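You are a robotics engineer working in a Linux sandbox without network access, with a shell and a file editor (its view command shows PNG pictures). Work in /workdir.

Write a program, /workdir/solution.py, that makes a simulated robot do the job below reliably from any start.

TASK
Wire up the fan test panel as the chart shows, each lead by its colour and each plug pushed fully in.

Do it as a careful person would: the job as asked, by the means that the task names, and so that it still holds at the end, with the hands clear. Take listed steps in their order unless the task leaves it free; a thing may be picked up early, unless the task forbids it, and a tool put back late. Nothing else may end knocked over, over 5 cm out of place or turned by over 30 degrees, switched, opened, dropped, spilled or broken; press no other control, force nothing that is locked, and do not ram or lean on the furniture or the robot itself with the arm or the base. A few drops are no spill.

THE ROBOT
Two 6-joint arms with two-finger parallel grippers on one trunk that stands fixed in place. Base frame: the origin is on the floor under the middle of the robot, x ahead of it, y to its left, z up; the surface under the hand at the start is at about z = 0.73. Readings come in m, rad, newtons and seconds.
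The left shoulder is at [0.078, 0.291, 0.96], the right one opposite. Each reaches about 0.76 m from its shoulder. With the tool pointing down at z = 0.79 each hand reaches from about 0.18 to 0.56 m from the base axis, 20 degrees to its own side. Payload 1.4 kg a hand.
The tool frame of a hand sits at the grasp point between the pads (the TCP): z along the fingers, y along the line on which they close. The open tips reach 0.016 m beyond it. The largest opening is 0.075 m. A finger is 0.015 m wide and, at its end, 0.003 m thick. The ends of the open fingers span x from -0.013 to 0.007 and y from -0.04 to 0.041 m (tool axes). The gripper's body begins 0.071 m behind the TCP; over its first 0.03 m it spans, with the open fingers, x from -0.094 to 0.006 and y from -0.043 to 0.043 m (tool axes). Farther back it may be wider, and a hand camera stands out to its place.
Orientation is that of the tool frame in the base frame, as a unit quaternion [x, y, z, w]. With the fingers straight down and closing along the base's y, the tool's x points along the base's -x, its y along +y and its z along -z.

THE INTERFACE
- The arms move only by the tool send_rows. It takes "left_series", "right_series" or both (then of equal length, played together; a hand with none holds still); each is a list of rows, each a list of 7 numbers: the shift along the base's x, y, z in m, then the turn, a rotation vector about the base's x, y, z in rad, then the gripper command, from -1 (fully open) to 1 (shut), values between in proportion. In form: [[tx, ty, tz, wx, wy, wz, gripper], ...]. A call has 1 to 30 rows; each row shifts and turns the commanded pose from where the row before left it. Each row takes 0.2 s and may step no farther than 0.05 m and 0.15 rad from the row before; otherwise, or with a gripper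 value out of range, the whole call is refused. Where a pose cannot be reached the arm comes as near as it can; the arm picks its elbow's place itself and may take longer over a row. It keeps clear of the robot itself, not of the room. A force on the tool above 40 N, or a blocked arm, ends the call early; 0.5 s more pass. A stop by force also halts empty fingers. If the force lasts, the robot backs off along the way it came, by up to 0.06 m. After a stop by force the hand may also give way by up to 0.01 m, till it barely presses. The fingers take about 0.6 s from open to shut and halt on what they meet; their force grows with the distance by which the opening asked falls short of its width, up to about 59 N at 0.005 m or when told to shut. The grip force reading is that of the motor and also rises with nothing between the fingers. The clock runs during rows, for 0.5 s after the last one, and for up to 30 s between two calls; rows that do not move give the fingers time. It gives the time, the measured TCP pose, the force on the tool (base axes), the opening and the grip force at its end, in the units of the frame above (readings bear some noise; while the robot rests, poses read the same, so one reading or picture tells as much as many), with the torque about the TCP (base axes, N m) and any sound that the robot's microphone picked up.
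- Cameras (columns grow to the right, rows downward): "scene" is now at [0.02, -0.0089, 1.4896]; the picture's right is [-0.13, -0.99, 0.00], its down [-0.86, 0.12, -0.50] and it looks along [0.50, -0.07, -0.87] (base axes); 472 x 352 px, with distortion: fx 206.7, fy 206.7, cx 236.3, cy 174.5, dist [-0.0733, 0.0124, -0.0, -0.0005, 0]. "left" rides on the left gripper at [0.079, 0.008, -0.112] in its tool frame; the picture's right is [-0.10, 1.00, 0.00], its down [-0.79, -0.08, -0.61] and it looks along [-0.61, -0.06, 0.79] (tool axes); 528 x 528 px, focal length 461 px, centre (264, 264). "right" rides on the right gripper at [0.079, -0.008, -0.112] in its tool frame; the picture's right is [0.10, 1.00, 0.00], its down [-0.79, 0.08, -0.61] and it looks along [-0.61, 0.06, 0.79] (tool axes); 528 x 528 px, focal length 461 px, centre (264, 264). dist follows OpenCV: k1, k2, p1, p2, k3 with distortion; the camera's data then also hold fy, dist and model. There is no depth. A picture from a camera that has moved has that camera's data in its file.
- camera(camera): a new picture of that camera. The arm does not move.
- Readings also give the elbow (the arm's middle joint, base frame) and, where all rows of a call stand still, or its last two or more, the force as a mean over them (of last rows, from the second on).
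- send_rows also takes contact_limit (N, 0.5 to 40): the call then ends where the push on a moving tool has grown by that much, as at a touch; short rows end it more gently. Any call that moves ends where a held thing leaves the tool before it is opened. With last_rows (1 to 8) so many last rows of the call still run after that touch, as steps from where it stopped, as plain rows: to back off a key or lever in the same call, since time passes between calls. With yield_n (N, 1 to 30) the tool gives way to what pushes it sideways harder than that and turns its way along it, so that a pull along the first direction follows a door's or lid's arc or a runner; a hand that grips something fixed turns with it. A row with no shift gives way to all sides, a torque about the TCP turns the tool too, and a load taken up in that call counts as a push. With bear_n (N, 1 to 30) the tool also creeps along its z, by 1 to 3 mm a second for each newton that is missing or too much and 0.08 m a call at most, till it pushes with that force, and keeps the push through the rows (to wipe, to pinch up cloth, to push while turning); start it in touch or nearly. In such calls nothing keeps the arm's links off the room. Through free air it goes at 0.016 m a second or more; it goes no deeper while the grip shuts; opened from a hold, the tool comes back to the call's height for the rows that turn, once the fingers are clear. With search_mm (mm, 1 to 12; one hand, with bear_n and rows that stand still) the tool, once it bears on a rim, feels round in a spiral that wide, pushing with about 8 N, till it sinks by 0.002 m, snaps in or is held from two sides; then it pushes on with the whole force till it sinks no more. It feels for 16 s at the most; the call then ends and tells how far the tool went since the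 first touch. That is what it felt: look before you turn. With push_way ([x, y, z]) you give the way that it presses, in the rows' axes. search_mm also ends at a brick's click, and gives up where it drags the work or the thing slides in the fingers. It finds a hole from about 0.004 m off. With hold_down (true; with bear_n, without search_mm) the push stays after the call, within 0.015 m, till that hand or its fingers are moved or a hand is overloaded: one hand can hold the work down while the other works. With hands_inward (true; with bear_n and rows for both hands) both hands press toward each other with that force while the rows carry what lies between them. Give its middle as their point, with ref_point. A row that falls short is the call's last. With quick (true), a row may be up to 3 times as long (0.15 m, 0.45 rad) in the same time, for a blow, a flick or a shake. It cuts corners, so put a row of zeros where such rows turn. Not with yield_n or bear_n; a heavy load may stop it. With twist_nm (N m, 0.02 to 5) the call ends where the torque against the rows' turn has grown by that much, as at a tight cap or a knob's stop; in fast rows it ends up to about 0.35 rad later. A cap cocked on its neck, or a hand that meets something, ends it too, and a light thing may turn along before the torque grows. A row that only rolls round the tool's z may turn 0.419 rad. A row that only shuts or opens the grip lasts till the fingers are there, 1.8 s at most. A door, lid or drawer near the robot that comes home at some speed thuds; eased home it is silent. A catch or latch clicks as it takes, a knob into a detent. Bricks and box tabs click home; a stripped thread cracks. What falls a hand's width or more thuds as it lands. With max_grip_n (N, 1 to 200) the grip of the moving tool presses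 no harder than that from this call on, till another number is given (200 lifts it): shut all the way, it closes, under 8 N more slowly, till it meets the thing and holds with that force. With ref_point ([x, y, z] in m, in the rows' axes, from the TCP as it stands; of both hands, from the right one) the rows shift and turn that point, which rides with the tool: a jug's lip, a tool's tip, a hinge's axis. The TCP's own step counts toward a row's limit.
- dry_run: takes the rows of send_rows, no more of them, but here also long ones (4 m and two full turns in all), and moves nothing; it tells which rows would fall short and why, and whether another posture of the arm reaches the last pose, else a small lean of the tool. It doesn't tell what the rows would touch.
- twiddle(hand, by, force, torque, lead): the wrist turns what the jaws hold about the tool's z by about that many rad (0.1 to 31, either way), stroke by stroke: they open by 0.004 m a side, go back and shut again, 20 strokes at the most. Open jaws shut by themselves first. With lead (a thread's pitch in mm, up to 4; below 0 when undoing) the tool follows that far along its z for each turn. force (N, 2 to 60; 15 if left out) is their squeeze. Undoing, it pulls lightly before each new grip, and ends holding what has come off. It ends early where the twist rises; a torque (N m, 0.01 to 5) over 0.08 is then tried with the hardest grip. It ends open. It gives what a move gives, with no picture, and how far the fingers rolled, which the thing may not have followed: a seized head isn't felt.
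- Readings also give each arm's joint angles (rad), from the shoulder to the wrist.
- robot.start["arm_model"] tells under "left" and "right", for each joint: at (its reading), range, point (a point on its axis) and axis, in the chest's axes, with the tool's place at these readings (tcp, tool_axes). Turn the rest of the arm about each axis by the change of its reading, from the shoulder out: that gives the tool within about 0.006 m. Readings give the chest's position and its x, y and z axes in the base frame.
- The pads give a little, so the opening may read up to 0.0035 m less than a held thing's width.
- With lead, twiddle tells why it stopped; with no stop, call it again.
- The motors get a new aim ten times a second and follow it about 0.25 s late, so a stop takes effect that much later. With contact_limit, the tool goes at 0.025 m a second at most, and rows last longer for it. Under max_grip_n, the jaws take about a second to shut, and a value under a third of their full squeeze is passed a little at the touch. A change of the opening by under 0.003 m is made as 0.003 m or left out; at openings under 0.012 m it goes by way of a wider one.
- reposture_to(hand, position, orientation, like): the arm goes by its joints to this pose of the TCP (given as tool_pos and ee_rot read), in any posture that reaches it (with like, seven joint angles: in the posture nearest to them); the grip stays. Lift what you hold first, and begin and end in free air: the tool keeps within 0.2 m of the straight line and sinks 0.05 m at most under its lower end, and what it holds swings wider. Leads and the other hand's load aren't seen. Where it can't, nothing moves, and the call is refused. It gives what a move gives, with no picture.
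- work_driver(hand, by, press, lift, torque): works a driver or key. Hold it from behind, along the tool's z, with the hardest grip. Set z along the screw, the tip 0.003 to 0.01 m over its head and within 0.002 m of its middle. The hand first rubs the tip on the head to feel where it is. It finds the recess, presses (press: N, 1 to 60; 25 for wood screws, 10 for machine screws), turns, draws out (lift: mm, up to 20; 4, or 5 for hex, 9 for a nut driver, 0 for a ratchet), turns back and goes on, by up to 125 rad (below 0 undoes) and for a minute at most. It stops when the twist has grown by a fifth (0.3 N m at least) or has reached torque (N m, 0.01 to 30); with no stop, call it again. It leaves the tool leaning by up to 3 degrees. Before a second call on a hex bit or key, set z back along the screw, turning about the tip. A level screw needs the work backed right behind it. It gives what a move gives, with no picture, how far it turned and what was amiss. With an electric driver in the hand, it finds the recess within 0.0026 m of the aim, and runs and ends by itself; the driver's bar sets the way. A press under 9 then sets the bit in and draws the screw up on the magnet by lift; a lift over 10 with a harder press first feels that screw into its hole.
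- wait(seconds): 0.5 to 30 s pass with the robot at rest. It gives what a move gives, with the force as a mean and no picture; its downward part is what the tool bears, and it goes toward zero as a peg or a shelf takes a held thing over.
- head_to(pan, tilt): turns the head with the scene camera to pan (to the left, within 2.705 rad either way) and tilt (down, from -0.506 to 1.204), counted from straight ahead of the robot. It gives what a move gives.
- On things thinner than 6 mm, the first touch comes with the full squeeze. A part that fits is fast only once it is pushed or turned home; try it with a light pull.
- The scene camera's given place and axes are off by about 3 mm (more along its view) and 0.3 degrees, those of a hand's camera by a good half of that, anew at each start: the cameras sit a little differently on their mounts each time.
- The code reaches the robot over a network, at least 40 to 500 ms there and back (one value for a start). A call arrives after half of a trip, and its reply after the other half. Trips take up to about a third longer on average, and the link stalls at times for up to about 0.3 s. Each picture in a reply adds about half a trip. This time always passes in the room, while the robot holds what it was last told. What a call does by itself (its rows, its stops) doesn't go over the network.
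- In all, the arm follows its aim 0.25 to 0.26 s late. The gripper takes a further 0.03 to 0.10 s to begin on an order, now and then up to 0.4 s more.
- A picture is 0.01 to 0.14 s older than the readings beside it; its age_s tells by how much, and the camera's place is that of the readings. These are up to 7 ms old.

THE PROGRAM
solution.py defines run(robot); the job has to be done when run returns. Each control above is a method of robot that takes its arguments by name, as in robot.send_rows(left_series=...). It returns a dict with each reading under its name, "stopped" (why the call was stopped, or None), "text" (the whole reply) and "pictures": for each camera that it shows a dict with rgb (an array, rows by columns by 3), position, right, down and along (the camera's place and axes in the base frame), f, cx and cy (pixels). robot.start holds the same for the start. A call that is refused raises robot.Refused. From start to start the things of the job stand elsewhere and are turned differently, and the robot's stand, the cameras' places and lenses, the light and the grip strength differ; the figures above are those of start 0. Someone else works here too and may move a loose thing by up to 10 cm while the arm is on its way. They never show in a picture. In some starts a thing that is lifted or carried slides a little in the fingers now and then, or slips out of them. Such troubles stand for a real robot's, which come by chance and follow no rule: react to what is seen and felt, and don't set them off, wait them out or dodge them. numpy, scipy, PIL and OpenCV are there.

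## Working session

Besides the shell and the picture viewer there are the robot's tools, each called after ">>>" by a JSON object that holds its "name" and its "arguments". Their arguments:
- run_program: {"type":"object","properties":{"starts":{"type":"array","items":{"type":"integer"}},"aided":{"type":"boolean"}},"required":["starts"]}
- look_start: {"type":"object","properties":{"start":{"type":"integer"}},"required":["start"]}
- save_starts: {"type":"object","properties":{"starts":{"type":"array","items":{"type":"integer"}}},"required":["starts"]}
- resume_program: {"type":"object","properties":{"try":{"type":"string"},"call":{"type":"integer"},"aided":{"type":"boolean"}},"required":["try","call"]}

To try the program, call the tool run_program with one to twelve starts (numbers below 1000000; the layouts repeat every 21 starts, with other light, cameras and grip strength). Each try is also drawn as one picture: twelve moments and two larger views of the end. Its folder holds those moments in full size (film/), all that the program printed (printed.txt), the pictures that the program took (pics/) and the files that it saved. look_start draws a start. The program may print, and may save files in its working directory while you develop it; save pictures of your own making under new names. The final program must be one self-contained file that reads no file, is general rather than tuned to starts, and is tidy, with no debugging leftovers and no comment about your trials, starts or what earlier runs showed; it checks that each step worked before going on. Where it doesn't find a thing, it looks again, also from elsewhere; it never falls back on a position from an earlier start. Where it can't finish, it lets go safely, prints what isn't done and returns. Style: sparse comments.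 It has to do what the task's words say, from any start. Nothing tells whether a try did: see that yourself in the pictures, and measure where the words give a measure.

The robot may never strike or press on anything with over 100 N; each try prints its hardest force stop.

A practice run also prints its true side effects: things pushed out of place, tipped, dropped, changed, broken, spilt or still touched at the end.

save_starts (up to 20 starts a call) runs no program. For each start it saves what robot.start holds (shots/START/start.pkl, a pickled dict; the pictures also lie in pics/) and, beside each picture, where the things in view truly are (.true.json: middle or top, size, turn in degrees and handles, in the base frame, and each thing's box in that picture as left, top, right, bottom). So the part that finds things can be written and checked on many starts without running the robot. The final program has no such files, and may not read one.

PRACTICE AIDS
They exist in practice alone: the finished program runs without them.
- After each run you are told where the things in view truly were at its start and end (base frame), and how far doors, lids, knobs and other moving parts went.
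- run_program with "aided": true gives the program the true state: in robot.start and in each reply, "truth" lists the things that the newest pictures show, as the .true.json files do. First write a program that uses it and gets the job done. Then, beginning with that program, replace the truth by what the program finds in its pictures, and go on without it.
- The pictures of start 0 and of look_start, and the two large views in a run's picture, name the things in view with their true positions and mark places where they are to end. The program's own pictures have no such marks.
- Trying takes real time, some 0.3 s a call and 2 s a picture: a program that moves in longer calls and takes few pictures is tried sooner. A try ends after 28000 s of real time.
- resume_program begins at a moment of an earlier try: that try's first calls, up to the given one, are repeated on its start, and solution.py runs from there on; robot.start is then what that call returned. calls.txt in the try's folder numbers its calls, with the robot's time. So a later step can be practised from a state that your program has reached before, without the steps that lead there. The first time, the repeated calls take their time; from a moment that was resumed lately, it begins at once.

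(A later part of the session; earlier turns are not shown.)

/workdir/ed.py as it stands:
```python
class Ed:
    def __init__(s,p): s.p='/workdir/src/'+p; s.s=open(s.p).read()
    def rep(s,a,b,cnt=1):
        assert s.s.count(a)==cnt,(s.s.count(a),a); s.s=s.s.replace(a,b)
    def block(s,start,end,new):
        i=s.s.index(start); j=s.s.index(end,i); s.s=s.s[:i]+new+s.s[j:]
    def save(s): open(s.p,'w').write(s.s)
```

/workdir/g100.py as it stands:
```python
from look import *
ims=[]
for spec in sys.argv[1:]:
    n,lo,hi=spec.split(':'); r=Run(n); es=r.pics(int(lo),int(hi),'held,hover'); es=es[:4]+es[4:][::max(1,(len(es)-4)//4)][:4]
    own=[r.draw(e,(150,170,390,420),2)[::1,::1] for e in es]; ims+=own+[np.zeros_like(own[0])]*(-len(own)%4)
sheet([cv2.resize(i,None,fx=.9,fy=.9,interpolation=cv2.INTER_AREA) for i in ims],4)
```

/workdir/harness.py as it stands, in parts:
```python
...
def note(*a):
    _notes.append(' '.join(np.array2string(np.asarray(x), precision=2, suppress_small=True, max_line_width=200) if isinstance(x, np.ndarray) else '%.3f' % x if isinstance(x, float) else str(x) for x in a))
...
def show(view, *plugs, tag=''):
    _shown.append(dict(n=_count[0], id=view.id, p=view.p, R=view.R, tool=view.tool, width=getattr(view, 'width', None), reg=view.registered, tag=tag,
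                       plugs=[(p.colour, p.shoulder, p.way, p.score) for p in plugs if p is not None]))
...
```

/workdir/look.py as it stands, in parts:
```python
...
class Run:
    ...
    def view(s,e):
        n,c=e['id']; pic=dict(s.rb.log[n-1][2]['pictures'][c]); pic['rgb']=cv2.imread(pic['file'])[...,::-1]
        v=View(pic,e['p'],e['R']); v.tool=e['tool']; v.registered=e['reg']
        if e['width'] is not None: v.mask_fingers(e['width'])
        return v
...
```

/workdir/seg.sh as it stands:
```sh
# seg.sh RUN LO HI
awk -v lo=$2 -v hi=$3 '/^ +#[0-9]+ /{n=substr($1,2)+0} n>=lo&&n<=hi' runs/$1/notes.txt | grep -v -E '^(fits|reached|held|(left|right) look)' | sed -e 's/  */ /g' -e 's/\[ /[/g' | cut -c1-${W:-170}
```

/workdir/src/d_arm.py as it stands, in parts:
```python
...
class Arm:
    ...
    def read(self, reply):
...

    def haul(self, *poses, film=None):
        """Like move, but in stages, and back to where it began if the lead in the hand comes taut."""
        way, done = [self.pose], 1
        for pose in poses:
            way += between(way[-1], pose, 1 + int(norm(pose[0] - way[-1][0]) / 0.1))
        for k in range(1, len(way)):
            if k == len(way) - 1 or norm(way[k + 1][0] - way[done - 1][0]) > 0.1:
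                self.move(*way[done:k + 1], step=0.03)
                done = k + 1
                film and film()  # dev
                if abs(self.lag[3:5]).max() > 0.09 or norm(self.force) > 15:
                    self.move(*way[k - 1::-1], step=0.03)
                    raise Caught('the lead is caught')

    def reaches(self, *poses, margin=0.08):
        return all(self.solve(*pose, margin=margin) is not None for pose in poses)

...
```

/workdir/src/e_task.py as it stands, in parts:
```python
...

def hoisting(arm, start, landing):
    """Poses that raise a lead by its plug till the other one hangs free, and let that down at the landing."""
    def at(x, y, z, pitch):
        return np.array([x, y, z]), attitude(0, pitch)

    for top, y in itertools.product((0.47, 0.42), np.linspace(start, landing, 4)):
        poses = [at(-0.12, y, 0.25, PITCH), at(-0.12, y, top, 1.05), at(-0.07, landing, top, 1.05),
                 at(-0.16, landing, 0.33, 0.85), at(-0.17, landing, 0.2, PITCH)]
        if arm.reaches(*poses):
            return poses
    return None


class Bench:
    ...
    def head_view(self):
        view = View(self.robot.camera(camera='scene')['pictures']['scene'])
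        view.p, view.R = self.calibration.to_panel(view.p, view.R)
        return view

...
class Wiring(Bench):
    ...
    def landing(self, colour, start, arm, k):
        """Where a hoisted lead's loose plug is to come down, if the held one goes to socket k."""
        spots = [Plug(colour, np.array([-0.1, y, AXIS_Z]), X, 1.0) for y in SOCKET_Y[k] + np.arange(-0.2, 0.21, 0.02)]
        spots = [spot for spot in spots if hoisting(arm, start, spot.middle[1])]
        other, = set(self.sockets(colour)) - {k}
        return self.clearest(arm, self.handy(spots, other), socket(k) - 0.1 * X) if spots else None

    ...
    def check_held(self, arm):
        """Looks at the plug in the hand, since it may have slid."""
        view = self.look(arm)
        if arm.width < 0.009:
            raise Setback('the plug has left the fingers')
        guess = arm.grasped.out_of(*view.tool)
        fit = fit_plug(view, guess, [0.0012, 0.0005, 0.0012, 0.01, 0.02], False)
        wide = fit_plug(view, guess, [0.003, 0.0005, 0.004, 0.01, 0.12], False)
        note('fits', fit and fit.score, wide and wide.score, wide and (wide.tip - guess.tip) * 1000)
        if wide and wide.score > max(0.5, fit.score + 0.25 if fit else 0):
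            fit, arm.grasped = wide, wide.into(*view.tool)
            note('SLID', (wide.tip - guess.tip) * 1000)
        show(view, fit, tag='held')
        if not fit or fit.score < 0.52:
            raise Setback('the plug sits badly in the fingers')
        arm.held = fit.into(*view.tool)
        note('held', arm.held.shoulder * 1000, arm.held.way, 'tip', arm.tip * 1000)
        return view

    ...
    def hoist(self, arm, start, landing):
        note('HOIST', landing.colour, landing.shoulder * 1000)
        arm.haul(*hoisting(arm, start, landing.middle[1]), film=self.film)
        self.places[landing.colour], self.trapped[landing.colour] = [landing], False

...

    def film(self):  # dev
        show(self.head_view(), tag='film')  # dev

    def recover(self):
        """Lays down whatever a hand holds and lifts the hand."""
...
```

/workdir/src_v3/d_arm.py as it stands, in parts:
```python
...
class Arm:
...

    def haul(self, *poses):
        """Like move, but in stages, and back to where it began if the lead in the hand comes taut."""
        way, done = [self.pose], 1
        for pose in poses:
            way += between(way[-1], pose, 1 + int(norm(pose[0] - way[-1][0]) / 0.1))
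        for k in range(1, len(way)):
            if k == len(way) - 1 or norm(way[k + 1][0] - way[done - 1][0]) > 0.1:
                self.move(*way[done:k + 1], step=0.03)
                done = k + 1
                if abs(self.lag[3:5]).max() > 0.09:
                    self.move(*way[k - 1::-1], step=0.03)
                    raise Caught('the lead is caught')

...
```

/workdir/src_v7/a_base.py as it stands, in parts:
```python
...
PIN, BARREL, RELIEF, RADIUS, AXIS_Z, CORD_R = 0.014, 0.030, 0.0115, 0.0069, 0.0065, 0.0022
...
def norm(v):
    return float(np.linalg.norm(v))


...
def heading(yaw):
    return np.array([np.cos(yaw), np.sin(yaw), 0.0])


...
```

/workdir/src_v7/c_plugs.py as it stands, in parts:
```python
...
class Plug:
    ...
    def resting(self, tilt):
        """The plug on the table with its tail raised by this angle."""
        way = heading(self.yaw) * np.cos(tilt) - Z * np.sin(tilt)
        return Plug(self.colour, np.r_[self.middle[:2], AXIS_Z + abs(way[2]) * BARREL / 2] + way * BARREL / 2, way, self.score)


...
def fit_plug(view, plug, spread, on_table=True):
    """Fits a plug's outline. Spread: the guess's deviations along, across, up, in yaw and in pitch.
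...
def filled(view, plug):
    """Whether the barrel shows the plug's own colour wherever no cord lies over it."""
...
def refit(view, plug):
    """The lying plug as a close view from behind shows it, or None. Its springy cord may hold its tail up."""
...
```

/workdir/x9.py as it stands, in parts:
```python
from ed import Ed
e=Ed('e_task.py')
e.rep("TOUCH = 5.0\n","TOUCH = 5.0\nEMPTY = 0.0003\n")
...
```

```bash
cd /workdir && python3 - <<'E'
from ed import Ed
e=Ed('c_plugs.py')
e.block('    def resting(self, tilt):','def plug_templates','''    def resting(self, tilt, height=0.0):
        """The plug with its tail raised by this angle, on the table or with its middle at that height."""
        way = heading(self.yaw) * np.cos(tilt) - Z * np.sin(tilt)
        middle = np.r_[self.middle[:2], max(height, AXIS_Z + abs(way[2]) * BARREL / 2)]
        return Plug(self.colour, middle + way * BARREL / 2, way, self.score)


''')
e.block('def refit(view, plug):','def clutter','''def refit(view, plug):
    """The lying plug as a close view from behind shows it, or None. Cords may hold up its tail or all of it."""
    fits = {}
    for tilt, height in ((0, 0), (0.15, 0), (0.3, 0), (0.42, 0), (0, 0.0105), (0, 0.0155)):
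        spread = [0.003 if view.registered else 0.005, 0.004, 0.0015 if height else 0.0007, 0.1, 0.04 if tilt or height else 0.02]
        fit = fit_plug(view, plug.resting(tilt, height), spread, False)
        if fit and (fit.score > 0.7 or fit.score > 0.45 and filled(view, fit)):
            fit = fit.resting(fit.tilt * (fit.tilt > 0.06 or height and fit.tilt < -0.06), height and fit.middle[2])
            fits[fit] = fit.score - 0.3 * max(fit.tilt, 0) - 0.08 * bool(height)
            if fit.score > 0.93:
                break
    return max(fits, key=fits.get, default=None)


''')
e.save()
E
grep -n "AXIS_Z *=" src/*.py; grep -n "resting(" src/*.py; cat look.py | head -60
```

```text
src/c_plugs.py:93:    def resting(self, tilt, height=0.0):
src/c_plugs.py:265:        fit = fit_plug(view, plug.resting(tilt, height), spread, False)
src/c_plugs.py:267:            fit = fit.resting(fit.tilt * (fit.tilt > 0.06 or height and fit.tilt < -0.06), height and fit.middle[2])
from replay import *
G=load(build.source(),None,quiet=True); globals().update({k:v for k,v in G.items() if k not in('run','shown')})
class Run:
    def __init__(s,name):
        s.d='/workdir/runs/'+name; s.rb=Fake(s.d); s.shown=pickle.load(open(s.d+'/shown.pkl','rb'))
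    def view(s,e):
        n,c=e['id']; pic=dict(s.rb.log[n-1][2]['pictures'][c]); pic['rgb']=cv2.imread(pic['file'])[...,::-1]
        v=View(pic,e['p'],e['R']); v.tool=e['tool']; v.registered=e['reg']
        if e['width'] is not None: v.mask_fingers(e['width'])
        return v
    def plugs(s,e): return [Plug(*p) for p in e['plugs']]
    def truth(s,e): return s.rb.log[e['id'][0]-1][2].get('truth')
    def at(s,n): return [e for e in s.shown if e['id'][0]==n][-1]
    def pics(s,lo=0,hi=10**9,tag=None):
        last={}
        for e in s.shown:
            if lo<=e['id'][0]<=hi and (tag is None or any(e['tag'].startswith(t) for t in tag.split(','))): last[e['id']]=e
        return list(last.values())
    def draw(s,e,crop=None,scale=1,plugs=None,v=None):
        v=v or s.view(e)
        if v.dist is not None: crop,scale=(70,135,400,285),max(2,scale)
        return render(G,(e['id'][0],v,s.plugs(e) if plugs is None else plugs,s.d.split('start')[-1]+' '+e['tag'],(v.p,v.R)),crop or (0,130,528,528),scale)
if __name__=='__main__':
    r=Run(sys.argv[1]); es=r.pics(int(sys.argv[2]),int(sys.argv[3]),sys.argv[4] if len(sys.argv)>4 else None)
    ims=[r.draw(e) for e in es[:16]]; ims=[cv2.resize(i,(528,int(528*i.shape[0]/i.shape[1]))) for i in ims]; sheet(ims,4 if len(ims)>9 else 3); print(len(es))
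```

```bash
cd /workdir && f(){ echo "== $1 $2"; W=150 sh seg.sh $1 $2 $3 | cut -c1-150 | grep -v '^ #' | head -${4:-14}; }; f 025_start26 38 48 20; f 025_start36 9 29 40; python3 g100.py 025_start26:38:48 025_start36:9:29
```

```text
== 025_start26 38
touch [0.49 -0.47 2.35]
slide 0.489 2.354
 left at [-45.26 -195.78 54.48] lag [8.92 10.5 1.25 14.34 -15.05 2.28] F [-5.3 2.8 -0.6] w 11.700 
slide 1.041 2.657
 left at [-42.98 -195.96 52.51] lag [12.79 9.29 5.7 22.23 -13.26 2.47] F [-11.3 9. 1.1] w 11.700 
slide 3.343 0.808
 left at [-37.58 -197.14 52.4 ] lag [7.62 -2.04 4.58 13.07 13.53 4.73] F [4. -4.2 0.9] w 11.700 
test RUN touched 3.343 tip [8.67 -2.82 -0.07] False
 left at [-34.02 -197.88 53.13] lag [4.96 0.17 2.41 13.71 13.5 -3.41] F [6.4 -6.3 -0.7] w 11.700 snap
seat 23 tip [12.24 -3.37 0.7 ] snap
RESULT RUN True
 left at [-35.16 -197.07 51.93] lag [0.25 0.8 -5.23 0.41 1.91 0.97] F [-1.6 1.4 -0.8] w 23.700 
 left at [-55.45 -195.71 97.24] lag [3.23 -14.1 -17.07 5.44 9.22 3.17] F [1.1 0.2 -2.2] w 23.700 
 left at [-282.2 310.49 290.5 ] lag [-4.76 -4.02 3.13 2.99 -8.72 -9.94] F [-2.6 -4.4 -4.4] w 23.700 
 right at [-250.97 -0.14 162.94] lag [1.64 22.69 -23.78 7.06 6.29 1.12] F [-3.3 -9.2 -2.3] w 75.000 
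found black [-82.4 -9.82 6.96 57.42 0.82]
PLAN black [-74.32 2.82 6.95] 57.424 B try 0 cover 0.400
HOLD right 0.593 0.000 None
 right at [-92.81 -25.62 40.43] lag [-0.79 23.19 -5.99 1.56 -4.44 -1.81] F [2.9 3.8 1.7] w 26.000 
== 025_start36 9
ORDER ('black', 'white', 'green', 'yellow', 'red', 'blue', 'orange')
 left at [-284.05 413.98 293.37] lag [-5.92 20.73 -27.22 9.32 -8.42 -2.55] F [-3.2 -2.9 -2.6] w 0.000 
 right at [-237.1 7.69 161.54] lag [4.34 18.4 -26.03 15.43 -1.94 8.26] F [-5.9 -6.7 -2.7] w 75.000 
found black [-141.27 -21.43 6.42 9.27 1. ] [-135.44 41.36 6.48 4.62 0.98]
PLAN black [-126.46 -19.02 6.43] 9.269 B try 0 cover 0.133
HOLD right 0.593 0.000 None
 right at [-159.4 -23.83 39.71] lag [2.29 10.47 11. -10.6 6.05 -2.74] F [-2.4 -1.8 1.8] w 25.700 
hover 0.984 [0.91 1.05 0.07] -0.121 tilt -0.000
 right at [-158.22 -23.9 18.92] lag [-0.29 19.12 16.65 -35.07 4.44 1.71] F [-2.3 -2.4 6.4] w 25.700 
 right at [-156.08 -21.21 19.62] lag [0.62 19.04 13.32 -14.29 6.1 1.81] F [0.1 0.9 3.8] w 11.800 
 right at [-182.06 -29.34 82.19] lag [2.95 -18.23 -13.2 10.28 1.36 6.14] F [0.6 0.1 -2.8] w 11.800 
SETBACK the plug sits badly in the fingers
 right at [-182.62 -31.46 20.5 ] lag [1.25 16.68 5.2 -10.56 2.25 -1.88] F [0.9 -0.4 3.5] w 11.800 
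 right at [-182.92 -31.64 20.09] lag [-0.65 0.39 -0.29 -0.3 0.44 0.15] F [-1.2 -0.2 0.3] w 23.800 
 right at [-203.02 -32.05 96.11] lag [6.83 -6.68 -16.25 12.18 8.81 6.39] F [3.9 2.7 -2.3] w 23.800 
 right at [-211.9 -27.64 164.01] lag [-0.72 11.03 -3.12 -1.16 -8.97 8.74] F [-8.5 -6.2 -1.7] w 75.000 
found black [-166.36 -28.68 6.45 9.9 1. ] [-134.56 41.51 6.29 4.62 1. ]
PLAN black [-151.58 -26.1 6.45] 9.897 B try 1 cover 0.033
HOLD right 0.593 0.000 None
 right at [-184.66 -35.07 40.72] lag [5.49 19.37 -2.26 -7.85 7.91 -0.5 ] F [1.6 2.5 1.9] w 25.500 
```

View /workdir/v/a.png

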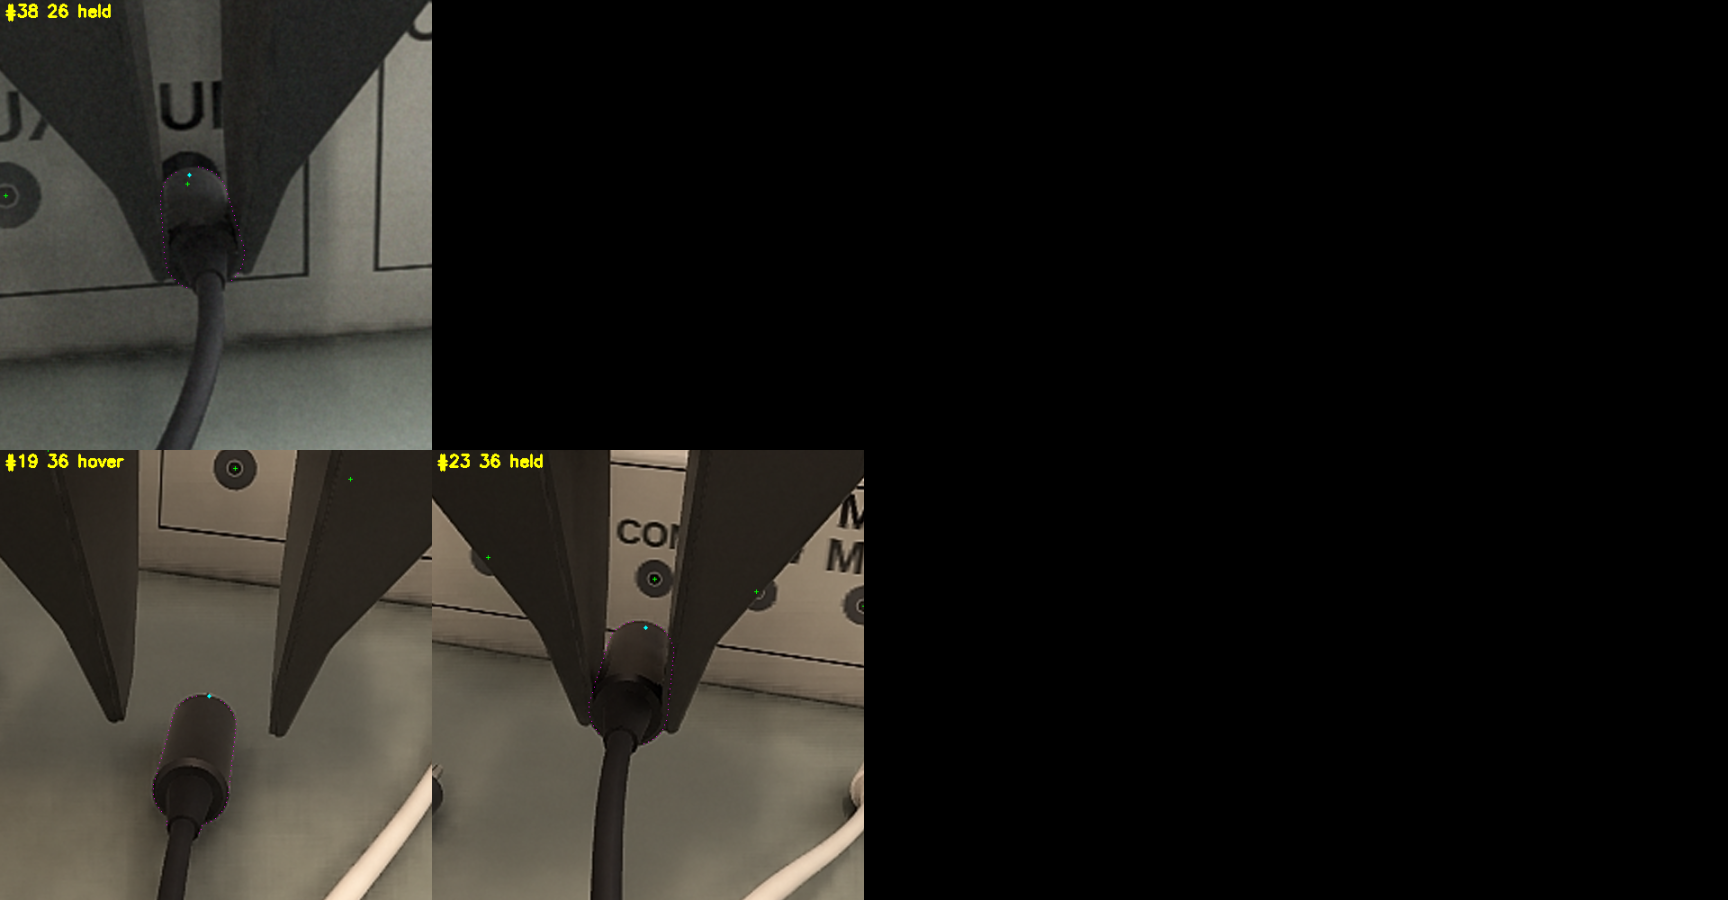

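```bash
cd /workdir && grep -n -B1 -A0 "sits badly" runs/025_start*/notes.txt | cut -c1-160; cat g100.py; cat seg.sh
```

```text
runs/025_start26/notes.txt-162-fits 0.447 0.568 [0.58 0.4  2.81]
runs/025_start26/notes.txt:163:SETBACK the plug sits badly in the fingers
--
runs/025_start26/notes.txt-671-fits 0.519 0.538 [ 0.17 -0.15  1.31]
runs/025_start26/notes.txt:672:SETBACK the plug sits badly in the fingers
--
runs/025_start36/notes.txt-57-fits 0.452 0.594 [-1.21  0.47 -0.27]
runs/025_start36/notes.txt:58:SETBACK the plug sits badly in the fingers
--
runs/025_start36/notes.txt-101-fits 0.515 0.543 [-0.71  0.78  0.05]
runs/025_start36/notes.txt:102:SETBACK the plug sits badly in the fingers
from look import *
ims=[]
for spec in sys.argv[1:]:
    n,lo,hi=spec.split(':'); r=Run(n); es=r.pics(int(lo),int(hi),'held,hover'); es=es[:4]+es[4:][::max(1,(len(es)-4)//4)][:4]
    own=[r.draw(e,(150,170,390,420),2)[::1,::1] for e in es]; ims+=own+[np.zeros_like(own[0])]*(-len(own)%4)
sheet([cv2.resize(i,None,fx=.9,fy=.9,interpolation=cv2.INTER_AREA) for i in ims],4)
# seg.sh RUN LO HI
awk -v lo=$2 -v hi=$3 '/^ +#[0-9]+ /{n=substr($1,2)+0} n>=lo&&n<=hi' runs/$1/notes.txt | grep -v -E '^(fits|reached|held|(left|right) look)' | sed -e 's/  */ /g' -e 's/\[ /[/g' | cut -c1-${W:-170}
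```

```bash
cd /workdir && python3 - <<'E'
import glob
for d in sorted(glob.glob('runs/02[1-5]_*')):
    try: L=open(d+'/notes.txt').read().split('\n')
    except: continue
    col=None;n=0
    for i,l in enumerate(L):
        w=l.split()
        if w and w[0][0]=='#': n=w[0]
        if w and w[0]=='PLAN': col=w[1]
        if 'sits badly' in l:
            print(d[5:],n,col,[x for x in L[i-3:i] if x.startswith('fits')])
E
```

```text
024_start28 #266 white ['fits 0.500 0.607 [0.38 0.2  0.84]']
024_start28 #824 white ['fits 0.444 0.625 [ 1.38 -0.3  11.58]']
024_start28 #1029 white ['fits 0.476 0.694 [ 0.57 -1.   11.21]']
024_start33 #250 yellow ['fits 0.300 0.308 [ 0.83 -0.8   2.22]']
024_start39 #439 blue ['fits 0.491 0.560 [-0.84  0.77 -0.29]']
024_start40 #123 black ['fits 0.487 0.550 [-0.24  0.66 -1.38]']
025_start26 #59 black ['fits 0.447 0.568 [0.58 0.4  2.81]']
025_start26 #234 green ['fits 0.519 0.538 [ 0.17 -0.15  1.31]']
025_start36 #23 black ['fits 0.452 0.594 [-1.21  0.47 -0.27]']
025_start36 #40 black ['fits 0.515 0.543 [-0.71  0.78  0.05]']
```

```bash
cd /workdir && python3 - <<'E'
from ed import Ed
e=Ed('e_task.py')
e.rep("""            note('SLID', (wide.tip - guess.tip) * 1000)
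""","""            note('SLID', (wide.tip - guess.tip) * 1000)
        elif wide and fit and norm(wide.tip - fit.tip) < 0.003:
            fit.score = max(fit.score, wide.score)
""")
e.rep("def hoisting(arm, start, landing):","def hoisting(arm, start, landing, margin=0.08):")
e.rep("""        if arm.reaches(*poses):
            return poses
    return None
""","""        if arm.reaches(*poses, margin=margin):
            return poses
    return []
""")
e.rep("""        arm.haul(*hoisting(arm, start, landing.middle[1]), film=self.film)
""","""        arm.haul(*hoisting(arm, start, landing.middle[1]) or hoisting(arm, start, landing.middle[1], 0.0))
""")
e.rep("""    def film(self):  # dev
        show(self.head_view(), tag='film')  # dev

""","")
e.save()
e=Ed('d_arm.py')
e.rep("def haul(self, *poses, film=None):","def haul(self, *poses):")
e.rep("                film and film()  # dev\n","")
e.save()
E
python3 build.py && python3 undefined.py; cat sm.sh
```

```text
2008 lines
undefined set()
unknown attrs set()
unused {'__getattr__'}
python3 summ.py ${N:-60} "$@" 2>&1 | sed -e 's/the plug is not where it was seen/notseen/g; s/no hand gets at the plug/nohand/g; s/the grip on the cord reads/cordgrip/g; s/the grip reads/grip/g; s/, /,/g; s/stopped in row [0-9]* (\([lr]\)[^|]*force[^|!]*/FORCE\1/g'
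```

>>> {"name": "run_program", "arguments": {"starts": [42,43,44,53,54,55,56,58,59,60,70,82]}}

```text
start 42: the program ran to its end; ended at 844 s after 512 calls; force stops 1, the hardest at 40 N; side effects: none; picture: runs/029_start42/film.png
truly, at the start (base frame, m): yellow test lead middle [0.463, 0.369, 0.733]; yellow test plug middle [0.562, 0.457, 0.736], turned -59.0 degrees; yellow test plug middle [0.597, 0.399, 0.736], turned -59.0 degrees; red test lead middle [0.346, 0.304, 0.734]; red test plug middle [0.471, 0.32, 0.738], turned 105.0 degrees; red test plug middle [0.464, 0.263, 0.736], turned 65.0 degrees; green test lead middle [0.36, 0.2, 0.733]; green test plug middle [0.493, 0.172, 0.736], turned -112.0 degrees; green test plug middle [0.467, 0.123, 0.736], turned -112.0 degrees; black test lead middle [0.347, 0.0, 0.733]; black test plug middle [0.476, 0.041, 0.736], turned -87.0 degrees; black test plug middle [0.479, -0.027, 0.736], turned -87.0 degrees; white test lead middle [0.299, -0.183, 0.734]; white test plug middle [0.421, -0.092, 0.736], turned -62.0 degrees; white test plug middle [0.408, -0.162, 0.737], turned -56.0 degrees; blue test lead middle [0.265, -0.274, 0.734]
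truly, at the end (base frame, m): yellow test lead middle [0.485, 0.037, 0.767]; yellow test plug middle [0.536, 0.115, 0.772], turned -90.0 degrees; yellow test plug middle [0.536, -0.075, 0.772], turned 90.0 degrees; red test lead middle [0.484, 0.168, 0.778]; red test plug middle [0.536, 0.304, 0.772], turned 92.0 degrees; red test plug middle [0.536, 0.195, 0.772], turned 91.0 degrees; green test lead middle [0.425, 0.009, 0.751]; green test plug middle [0.536, 0.075, 0.772], turned -91.0 degrees; green test plug middle [0.536, -0.115, 0.772], turned -90.0 degrees; black test lead middle [0.414, -0.24, 0.763]; black test plug middle [0.536, -0.195, 0.772], turned -90.0 degrees; black test plug middle [0.536, -0.305, 0.772], turned -91.0 degrees; white test lead middle [0.442, 0.051, 0.745]; white test plug middle [0.536, 0.155, 0.772], turned -90.0 degrees; white test plug middle [0.536, -0.035, 0.771], turned -90.0 degrees; blue test lead middle [0.437, 0.138, 0.761]
All leads are wired.

start 43: the program ran to its end; ended at 1315 s after 731 calls; force stops 1, the hardest at 40 N; side effects: none; picture: runs/029_start43/film.png
truly, at the start (base frame, m): yellow test lead middle [0.35, 0.335, 0.733]; yellow test plug middle [0.465, 0.404, 0.736], turned -73.0 degrees; yellow test plug middle [0.484, 0.339, 0.736], turned -73.0 degrees; red test lead middle [0.303, 0.226, 0.733]; red test plug middle [0.433, 0.264, 0.736], turned -88.0 degrees; red test plug middle [0.435, 0.196, 0.736], turned -88.0 degrees; green test lead middle [0.32, 0.12, 0.733]; green test plug middle [0.449, 0.16, 0.736], turned -87.0 degrees; green test plug middle [0.452, 0.092, 0.736], turned -87.0 degrees; black test lead middle [0.263, -0.152, 0.735]; black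 test plug middle [0.388, -0.104, 0.736], turned -82.0 degrees; black test plug middle [0.397, -0.171, 0.737], turned -83.0 degrees; white test lead middle [0.284, -0.173, 0.735]; white test plug middle [0.416, -0.138, 0.736], turned -89.0 degrees; white test plug middle [0.413, -0.207, 0.737], turned -92.0 degrees; blue test lead middle [0.304, -0.221, 0.734]
truly, at the end (base frame, m): yellow test lead middle [0.364, -0.028, 0.751]; yellow test plug middle [0.486, 0.065, 0.772], turned -90.0 degrees; yellow test plug middle [0.486, -0.125, 0.772], turned -90.0 degrees; red test lead middle [0.359, 0.2, 0.75]; red test plug middle [0.486, 0.255, 0.772], turned -90.0 degrees; red test plug middle [0.486, 0.145, 0.772], turned -90.0 degrees; green test lead middle [0.41, -0.062, 0.756]; green test plug middle [0.486, -0.165, 0.772], turned -91.0 degrees; green test plug middle [0.486, 0.025, 0.772], turned -91.0 degrees; black test lead middle [0.421, -0.223, 0.754]; black test plug middle [0.486, -0.245, 0.772], turned -90.0 degrees; black test plug middle [0.486, -0.355, 0.772], turned -91.0 degrees; white test lead middle [0.423, -0.03, 0.754]; white test plug middle [0.486, 0.105, 0.772], turned -90.0 degrees; white test plug middle [0.486, -0.085, 0.772], turned -90.0 degrees; blue test lead middle [0.428, 0.13, 0.765]
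All leads are wired.

start 44: the program ran to its end; ended at 1046 s after 629 calls; force stops 7, the hardest at 40 N; side effects: none; picture: runs/029_start44/film.png
truly, at the start (base frame, m): yellow test lead middle [0.346, 0.46, 0.733]; yellow test plug middle [0.48, 0.452, 0.736], turned -108.0 degrees; yellow test plug middle [0.46, 0.387, 0.736], turned -108.0 degrees; red test lead middle [0.316, 0.264, 0.733]; red test plug middle [0.449, 0.288, 0.736], turned -94.0 degrees; red test plug middle [0.444, 0.22, 0.736], turned -94.0 degrees; green test lead middle [0.266, 0.125, 0.734]; green test plug middle [0.401, 0.137, 0.736], turned -100.0 degrees; green test plug middle [0.39, 0.07, 0.736], turned -102.0 degrees; black test lead middle [0.347, 0.082, 0.733]; black test plug middle [0.482, 0.069, 0.736], turned -110.0 degrees; black test plug middle [0.458, 0.006, 0.736], turned -110.0 degrees; white test lead middle [0.35, -0.074, 0.733]; white test plug middle [0.479, -0.033, 0.736], turned -87.0 degrees; white test plug middle [0.482, -0.101, 0.736], turned -87.0 degrees; blue test lead middle [0.3, -0.278, 0.733]
truly, at the end (base frame, m): yellow test lead middle [0.434, 0.013, 0.764]; yellow test plug middle [0.536, 0.115, 0.772], turned -89.0 degrees; yellow test plug middle [0.536, -0.075, 0.772], turned 90.0 degrees; red test lead middle [0.409, 0.253, 0.75]; red test plug middle [0.536, 0.305, 0.772], turned -90.0 degrees; red test plug middle [0.536, 0.195, 0.772], turned -90.0 degrees; green test lead middle [0.416, -0.009, 0.746]; green test plug middle [0.536, 0.075, 0.772], turned -90.0 degrees; green test plug middle [0.536, -0.115, 0.772], turned -90.0 degrees; black test lead middle [0.413, -0.227, 0.755]; black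 test plug middle [0.536, -0.195, 0.772], turned -90.0 degrees; black test plug middle [0.536, -0.305, 0.772], turned -90.0 degrees; white test lead middle [0.414, 0.057, 0.75]; white test plug middle [0.536, 0.155, 0.772], turned -90.0 degrees; white test plug middle [0.536, -0.035, 0.772], turned -90.0 degrees; blue test lead middle [0.468, 0.146, 0.764]
All leads are wired.

start 53: the program ran to its end; ended at 694 s after 422 calls; force stops 1, the hardest at 40 N; side effects: none; picture: runs/029_start53/film.png
truly, at the start (base frame, m): yellow test lead middle [0.329, 0.505, 0.734]; yellow test plug middle [0.461, 0.529, 0.736], turned -69.0 degrees; red test lead middle [0.292, 0.405, 0.734]; red test plug middle [0.422, 0.425, 0.736], turned -98.0 degrees; red test plug middle [0.421, 0.357, 0.736], turned -95.0 degrees; green test lead middle [0.261, 0.164, 0.733]; green test plug middle [0.378, 0.23, 0.736], turned -75.0 degrees; green test plug middle [0.396, 0.164, 0.736], turned -75.0 degrees; black test lead middle [0.364, 0.163, 0.733]; black test plug middle [0.475, 0.24, 0.736], turned -70.0 degrees; black test plug middle [0.498, 0.176, 0.736], turned -70.0 degrees; white test lead middle [0.296, 0.027, 0.733]; white test plug middle [0.419, 0.084, 0.736], turned -80.0 degrees; white test plug middle [0.431, 0.017, 0.736], turned -80.0 degrees; blue test lead middle [0.278, -0.074, 0.733]; blue test plug middle [0.412, -0.063, 0.736], turned -100.0 degrees
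truly, at the end (base frame, m): yellow test lead middle [0.45, 0.188, 0.759]; yellow test plug middle [0.536, 0.265, 0.772], turned -90.0 degrees; yellow test plug middle [0.536, 0.075, 0.772], turned 89.0 degrees; red test lead middle [0.466, 0.324, 0.76]; red test plug middle [0.536, 0.455, 0.772], turned -89.0 degrees; red test plug middle [0.536, 0.345, 0.772], turned -90.0 degrees; green test lead middle [0.439, 0.105, 0.75]; green test plug middle [0.536, 0.225, 0.772], turned -89.0 degrees; green test plug middle [0.536, 0.035, 0.772], turned -90.0 degrees; black test lead middle [0.44, -0.048, 0.753]; black test plug middle [0.536, -0.045, 0.772], turned -90.0 degrees; black test plug middle [0.536, -0.155, 0.772], turned -91.0 degrees; white test lead middle [0.432, 0.174, 0.747]; white test plug middle [0.536, 0.305, 0.772], turned -89.0 degrees; white test plug middle [0.536, 0.115, 0.772], turned -90.0 degrees; blue test lead middle [0.467, 0.297, 0.765]
All leads are wired.

start 54: the program ran to its end; ended at 745 s after 508 calls; force stops 3, the hardest at 40 N; side effects: none; picture: runs/029_start54/film.png
truly, at the start (base frame, m): yellow test lead middle [0.318, 0.306, 0.733]; yellow test plug middle [0.403, 0.366, 0.736], turned -93.0 degrees; yellow test plug middle [0.481, 0.293, 0.736], turned -83.0 degrees; red test lead middle [0.336, 0.292, 0.734]; red test plug middle [0.466, 0.328, 0.736], turned -90.0 degrees; red test plug middle [0.467, 0.26, 0.736], turned -90.0 degrees; green test lead middle [0.272, 0.165, 0.733]; green test plug middle [0.407, 0.174, 0.736], turned -101.0 degrees; green test plug middle [0.394, 0.111, 0.736], turned -97.0 degrees; black test lead middle [0.352, 0.051, 0.733]; black test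 plug middle [0.473, 0.111, 0.736], turned -75.0 degrees; black test plug middle [0.486, 0.045, 0.736], turned -78.0 degrees; white test lead middle [0.339, -0.113, 0.733]; white test plug middle [0.448, -0.032, 0.736], turned -75.0 degrees; white test plug middle [0.47, -0.097, 0.736], turned -63.0 degrees; blue test lead middle [0.269, -0.136, 0.734]
truly, at the end (base frame, m): yellow test lead middle [0.457, 0.088, 0.764]; yellow test plug middle [0.536, 0.165, 0.772], turned -90.0 degrees; yellow test plug middle [0.536, -0.025, 0.772], turned -102.0 degrees; red test lead middle [0.454, 0.229, 0.756]; red test plug middle [0.536, 0.355, 0.772], turned -89.0 degrees; red test plug middle [0.536, 0.245, 0.772], turned -89.0 degrees; green test lead middle [0.432, 0.076, 0.753]; green test plug middle [0.536, 0.125, 0.772], turned -91.0 degrees; green test plug middle [0.536, -0.065, 0.772], turned -91.0 degrees; black test lead middle [0.409, -0.198, 0.75]; black test plug middle [0.536, -0.145, 0.772], turned -90.0 degrees; black test plug middle [0.536, -0.255, 0.772], turned -90.0 degrees; white test lead middle [0.418, 0.105, 0.747]; white test plug middle [0.536, 0.205, 0.772], turned -89.0 degrees; white test plug middle [0.536, 0.015, 0.772], turned -90.0 degrees; blue test lead middle [0.434, 0.164, 0.757]
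All leads are wired.

start 55: the program ran to its end; ended at 900 s after 581 calls; force stops 5, the hardest at 40 N; side effects: none; picture: runs/029_start55/film.png
truly, at the start (base frame, m): yellow test lead middle [0.347, 0.465, 0.733]; yellow test plug middle [0.481, 0.478, 0.736], turned -99.0 degrees; yellow test plug middle [0.471, 0.411, 0.736], turned -99.0 degrees; red test lead middle [0.304, 0.343, 0.733]; red test plug middle [0.436, 0.37, 0.736], turned -93.0 degrees; red test plug middle [0.433, 0.302, 0.736], turned -93.0 degrees; green test lead middle [0.344, 0.2, 0.734]; green test plug middle [0.467, 0.255, 0.736], turned -78.0 degrees; green test plug middle [0.479, 0.189, 0.736], turned -82.0 degrees; black test lead middle [0.323, 0.117, 0.734]; black test plug middle [0.449, 0.123, 0.736], turned -99.0 degrees; black test plug middle [0.453, 0.063, 0.736], turned -100.0 degrees; white test lead middle [0.33, -0.025, 0.733]; white test plug middle [0.464, -0.009, 0.736], turned -98.0 degrees; white test plug middle [0.454, -0.076, 0.736], turned -98.0 degrees; blue test lead middle [0.324, -0.167, 0.733]
truly, at the end (base frame, m): yellow test lead middle [0.437, 0.113, 0.76]; yellow test plug middle [0.536, 0.215, 0.772], turned -90.0 degrees; yellow test plug middle [0.536, 0.025, 0.772], turned 90.0 degrees; red test lead middle [0.409, 0.349, 0.749]; red test plug middle [0.536, 0.405, 0.772], turned -90.0 degrees; red test plug middle [0.536, 0.295, 0.772], turned -90.0 degrees; green test lead middle [0.423, 0.11, 0.751]; green test plug middle [0.536, 0.175, 0.772], turned -90.0 degrees; green test plug middle [0.536, -0.015, 0.772], turned -91.0 degrees; black test lead middle [0.42, -0.113, 0.751]; black test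 plug middle [0.536, -0.095, 0.772], turned -90.0 degrees; black test plug middle [0.536, -0.205, 0.772], turned -90.0 degrees; white test lead middle [0.445, 0.142, 0.754]; white test plug middle [0.536, 0.255, 0.772], turned -90.0 degrees; white test plug middle [0.536, 0.065, 0.772], turned -90.0 degrees; blue test lead middle [0.425, 0.234, 0.755]
All leads are wired.

start 56: the program ran to its end; ended at 960 s after 580 calls; force stops 5, the hardest at 40 N; side effects: none; picture: runs/029_start56/film.png
truly, at the start (base frame, m): yellow test lead middle [0.397, 0.452, 0.733]; yellow test plug middle [0.509, 0.527, 0.736], turned -71.0 degrees; yellow test plug middle [0.532, 0.463, 0.736], turned -71.0 degrees; red test lead middle [0.352, 0.296, 0.733]; red test plug middle [0.446, 0.393, 0.736], turned -59.0 degrees; red test plug middle [0.481, 0.334, 0.736], turned -59.0 degrees; green test lead middle [0.294, 0.239, 0.734]; green test plug middle [0.425, 0.273, 0.736], turned -90.0 degrees; green test plug middle [0.424, 0.205, 0.736], turned -90.0 degrees; black test lead middle [0.329, 0.017, 0.733]; black test plug middle [0.418, 0.12, 0.736], turned -55.0 degrees; black test plug middle [0.455, 0.062, 0.736], turned -56.0 degrees; white test lead middle [0.286, -0.054, 0.735]; white test plug middle [0.412, 0.005, 0.737], turned -71.0 degrees; white test plug middle [0.415, -0.061, 0.737], turned -75.0 degrees; blue test lead middle [0.363, -0.131, 0.733]
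truly, at the end (base frame, m): yellow test lead middle [0.436, 0.124, 0.758]; yellow test plug middle [0.536, 0.215, 0.772], turned -89.0 degrees; yellow test plug middle [0.536, 0.025, 0.772], turned 89.0 degrees; red test lead middle [0.409, 0.348, 0.75]; red test plug middle [0.536, 0.405, 0.772], turned -90.0 degrees; red test plug middle [0.536, 0.295, 0.772], turned -90.0 degrees; green test lead middle [0.424, 0.114, 0.753]; green test plug middle [0.536, 0.175, 0.772], turned -91.0 degrees; green test plug middle [0.536, -0.015, 0.772], turned -91.0 degrees; black test lead middle [0.41, -0.145, 0.749]; black test plug middle [0.536, -0.095, 0.772], turned -90.0 degrees; black test plug middle [0.536, -0.205, 0.772], turned -90.0 degrees; white test lead middle [0.416, 0.147, 0.75]; white test plug middle [0.536, 0.255, 0.772], turned -90.0 degrees; white test plug middle [0.536, 0.065, 0.772], turned -90.0 degrees; blue test lead middle [0.424, 0.238, 0.756]
All leads are wired.

start 58: the program ran to its end; ended at 890 s after 536 calls; force stops 0; side effects: none; picture: runs/029_start58/film.png
truly, at the start (base frame, m): yellow test lead middle [0.261, 0.645, 0.733]; yellow test plug middle [0.386, 0.594, 0.736], turned -127.0 degrees; yellow test plug middle [0.345, 0.54, 0.736], turned -127.0 degrees; red test lead middle [0.259, 0.484, 0.733]; red test plug middle [0.39, 0.452, 0.736], turned -118.0 degrees; red test plug middle [0.358, 0.392, 0.736], turned -118.0 degrees; green test lead middle [0.31, 0.311, 0.733]; green test plug middle [0.436, 0.356, 0.736], turned -85.0 degrees; green test plug middle [0.443, 0.288, 0.736], turned -85.0 degrees; black test lead middle [0.323, 0.219, 0.733]; black test plug middle [0.457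, 0.235, 0.736], turned -98.0 degrees; black test plug middle [0.447, 0.167, 0.736], turned -98.0 degrees; white test lead middle [0.314, 0.076, 0.734]; white test plug middle [0.454, 0.098, 0.736], turned -94.0 degrees; white test plug middle [0.433, 0.034, 0.736], turned -94.0 degrees; blue test lead middle [0.293, -0.006, 0.734]
truly, at the end (base frame, m): yellow test lead middle [0.446, 0.205, 0.757]; yellow test plug middle [0.536, 0.315, 0.772], turned -90.0 degrees; yellow test plug middle [0.536, 0.125, 0.772], turned 89.0 degrees; red test lead middle [0.434, 0.477, 0.753]; red test plug middle [0.536, 0.505, 0.772], turned -90.0 degrees; red test plug middle [0.536, 0.395, 0.772], turned -90.0 degrees; green test lead middle [0.422, 0.21, 0.751]; green test plug middle [0.536, 0.275, 0.772], turned -90.0 degrees; green test plug middle [0.536, 0.085, 0.772], turned -91.0 degrees; black test lead middle [0.42, -0.05, 0.758]; black test plug middle [0.536, 0.005, 0.772], turned -89.0 degrees; black test plug middle [0.536, -0.105, 0.772], turned 89.0 degrees; white test lead middle [0.421, 0.254, 0.748]; white test plug middle [0.536, 0.355, 0.772], turned -90.0 degrees; white test plug middle [0.536, 0.165, 0.772], turned -90.0 degrees; blue test lead middle [0.434, 0.353, 0.755]
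All leads are wired.

start 59: the program ran to its end; ended at 800 s after 514 calls; force stops 0; side effects: none; picture: runs/029_start59/film.png
truly, at the start (base frame, m): yellow test lead middle [0.417, 0.486, 0.733]; yellow test plug middle [0.552, 0.488, 0.736], turned -104.0 degrees; yellow test plug middle [0.536, 0.422, 0.736], turned -104.0 degrees; red test lead middle [0.3, 0.238, 0.734]; red test plug middle [0.408, 0.315, 0.736], turned -71.0 degrees; red test plug middle [0.436, 0.253, 0.736], turned -70.0 degrees; green test lead middle [0.286, 0.187, 0.734]; green test plug middle [0.422, 0.199, 0.737], turned -99.0 degrees; green test plug middle [0.408, 0.133, 0.737], turned -98.0 degrees; black test lead middle [0.32, 0.103, 0.734]; black test plug middle [0.453, 0.083, 0.736], turned -114.0 degrees; black test plug middle [0.426, 0.021, 0.736], turned -114.0 degrees; white test lead middle [0.34, -0.11, 0.734]; white test plug middle [0.455, -0.04, 0.736], turned -73.0 degrees; white test plug middle [0.474, -0.105, 0.736], turned -77.0 degrees; blue test lead middle [0.327, -0.186, 0.734]
truly, at the end (base frame, m): yellow test lead middle [0.438, 0.062, 0.754]; yellow test plug middle [0.536, 0.165, 0.772], turned -90.0 degrees; yellow test plug middle [0.536, -0.025, 0.772], turned 66.0 degrees; red test lead middle [0.44, 0.237, 0.758]; red test plug middle [0.536, 0.355, 0.772], turned -89.0 degrees; red test plug middle [0.536, 0.245, 0.772], turned -90.0 degrees; green test lead middle [0.423, 0.059, 0.75]; green test plug middle [0.536, 0.125, 0.772], turned -90.0 degrees; green test plug middle [0.536, -0.065, 0.772], turned -90.0 degrees; black test lead middle [0.483, -0.113, 0.767]; black test plug middle [0.536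, -0.144, 0.772], turned -91.0 degrees; black test plug middle [0.536, -0.254, 0.772], turned -92.0 degrees; white test lead middle [0.418, 0.095, 0.746]; white test plug middle [0.536, 0.205, 0.772], turned -90.0 degrees; white test plug middle [0.536, 0.015, 0.772], turned -90.0 degrees; blue test lead middle [0.478, 0.129, 0.771]
All leads are wired.

start 60: the program ran to its end; ended at 837 s after 559 calls; force stops 0; side effects: none; picture: runs/029_start60/film.png
truly, at the start (base frame, m): yellow test lead middle [0.36, 0.55, 0.733]; yellow test plug middle [0.479, 0.487, 0.736], turned -104.0 degrees; red test lead middle [0.239, 0.316, 0.732]; red test plug middle [0.369, 0.352, 0.736], turned -89.0 degrees; red test plug middle [0.37, 0.284, 0.736], turned -89.0 degrees; green test lead middle [0.358, 0.297, 0.733]; green test plug middle [0.492, 0.318, 0.736], turned -100.0 degrees; green test plug middle [0.48, 0.251, 0.736], turned -100.0 degrees; black test lead middle [0.321, 0.179, 0.733]; black test plug middle [0.454, 0.158, 0.736], turned -113.0 degrees; black test plug middle [0.427, 0.096, 0.736], turned -113.0 degrees; white test lead middle [0.32, -0.063, 0.734]; white test plug middle [0.45, 0.015, 0.736], turned -69.0 degrees; white test plug middle [0.436, -0.06, 0.736], turned -64.0 degrees; blue test lead middle [0.262, -0.156, 0.733]; blue test plug middle [0.382, -0.118, 0.737], turned -93.0 degrees
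truly, at the end (base frame, m): yellow test lead middle [0.451, 0.119, 0.756]; yellow test plug middle [0.536, 0.215, 0.772], turned -90.0 degrees; yellow test plug middle [0.536, 0.025, 0.772], turned 90.0 degrees; red test lead middle [0.409, 0.352, 0.75]; red test plug middle [0.536, 0.405, 0.772], turned -90.0 degrees; red test plug middle [0.536, 0.295, 0.772], turned -90.0 degrees; green test lead middle [0.429, 0.1, 0.756]; green test plug middle [0.536, 0.175, 0.772], turned -90.0 degrees; green test plug middle [0.536, -0.015, 0.772], turned -91.0 degrees; black test lead middle [0.484, -0.062, 0.767]; black test plug middle [0.536, -0.094, 0.772], turned -91.0 degrees; black test plug middle [0.536, -0.205, 0.772], turned -91.0 degrees; white test lead middle [0.439, 0.154, 0.754]; white test plug middle [0.536, 0.255, 0.772], turned -90.0 degrees; white test plug middle [0.536, 0.065, 0.772], turned -91.0 degrees; blue test lead middle [0.48, 0.178, 0.771]
All leads are wired.

start 70: the program ran to its end; ended at 1506 s after 866 calls; force stops 11, the hardest at 40 N; side effects: none; picture: runs/029_start70/film.png
truly, at the start (base frame, m): yellow test lead middle [0.313, 0.553, 0.733]; yellow test plug middle [0.447, 0.562, 0.736], turned -100.0 degrees; yellow test plug middle [0.435, 0.496, 0.736], turned -100.0 degrees; red test lead middle [0.262, 0.395, 0.733]; red test plug middle [0.394, 0.432, 0.736], turned -86.0 degrees; red test plug middle [0.391, 0.375, 0.736], turned -86.0 degrees; green test lead middle [0.354, 0.33, 0.733]; green test plug middle [0.483, 0.29, 0.736], turned -121.0 degrees; green test plug middle [0.447, 0.232, 0.736], turned -122.0 degrees; black test lead middle [0.333, 0.068, 0.733]; black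 test plug middle [0.466, 0.093, 0.736], turned -94.0 degrees; black test plug middle [0.461, 0.025, 0.736], turned -94.0 degrees; white test lead middle [0.336, 0.027, 0.734]; white test plug middle [0.466, 0.062, 0.736], turned -90.0 degrees; white test plug middle [0.466, -0.006, 0.736], turned -90.0 degrees; blue test lead middle [0.305, -0.073, 0.733]
truly, at the end (base frame, m): yellow test lead middle [0.437, 0.159, 0.767]; yellow test plug middle [0.536, 0.265, 0.772], turned -90.0 degrees; yellow test plug middle [0.533, 0.075, 0.772], turned 105.0 degrees; red test lead middle [0.409, 0.398, 0.751]; red test plug middle [0.536, 0.455, 0.772], turned -90.0 degrees; red test plug middle [0.536, 0.345, 0.772], turned -90.0 degrees; green test lead middle [0.414, 0.132, 0.75]; green test plug middle [0.536, 0.225, 0.772], turned -90.0 degrees; green test plug middle [0.536, 0.035, 0.772], turned -90.0 degrees; black test lead middle [0.516, -0.011, 0.768]; black test plug middle [0.536, -0.045, 0.772], turned -90.0 degrees; black test plug middle [0.536, -0.154, 0.772], turned -91.0 degrees; white test lead middle [0.514, 0.166, 0.763]; white test plug middle [0.536, 0.305, 0.772], turned 91.0 degrees; white test plug middle [0.536, 0.115, 0.772], turned -91.0 degrees; blue test lead middle [0.44, 0.289, 0.764]
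All leads are wired.

start 82: the program ran to its end; ended at 949 s after 597 calls; force stops 0; side effects: none; picture: runs/029_start82/film.png
truly, at the start (base frame, m): yellow test lead middle [0.269, 0.593, 0.733]; yellow test plug middle [0.387, 0.528, 0.736], turned -104.0 degrees; red test lead middle [0.316, 0.444, 0.733]; red test plug middle [0.447, 0.473, 0.736], turned -92.0 degrees; red test plug middle [0.445, 0.405, 0.736], turned -92.0 degrees; green test lead middle [0.302, 0.349, 0.733]; green test plug middle [0.437, 0.343, 0.736], turned -107.0 degrees; green test plug middle [0.417, 0.278, 0.736], turned -107.0 degrees; black test lead middle [0.294, 0.171, 0.733]; black test plug middle [0.423, 0.213, 0.736], turned -87.0 degrees; black test plug middle [0.426, 0.145, 0.736], turned -87.0 degrees; white test lead middle [0.288, 0.051, 0.733]; white test plug middle [0.412, 0.106, 0.736], turned -81.0 degrees; white test plug middle [0.423, 0.038, 0.736], turned -81.0 degrees; blue test lead middle [0.37, -0.064, 0.733]; blue test plug middle [0.499, -0.026, 0.736], turned -88.0 degrees
truly, at the end (base frame, m): yellow test lead middle [0.442, 0.206, 0.758]; yellow test plug middle [0.536, 0.315, 0.772], turned -90.0 degrees; yellow test plug middle [0.536, 0.125, 0.772], turned 89.0 degrees; red test lead middle [0.409, 0.448, 0.749]; red test plug middle [0.536, 0.505, 0.772], turned -90.0 degrees; red test plug middle [0.536, 0.395, 0.772], turned -90.0 degrees; green test lead middle [0.419, 0.198, 0.752]; green test plug middle [0.536, 0.275, 0.772], turned -90.0 degrees; green test plug middle [0.536, 0.085, 0.772], turned -90.0 degrees; black test lead middle [0.409, -0.042, 0.751]; black test plug middle [0.536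, 0.005, 0.772], turned -90.0 degrees; black test plug middle [0.536, -0.105, 0.772], turned -90.0 degrees; white test lead middle [0.418, 0.24, 0.749]; white test plug middle [0.536, 0.355, 0.772], turned -89.0 degrees; white test plug middle [0.536, 0.165, 0.772], turned -90.0 degrees; blue test lead middle [0.424, 0.331, 0.753]
All leads are wired.
```

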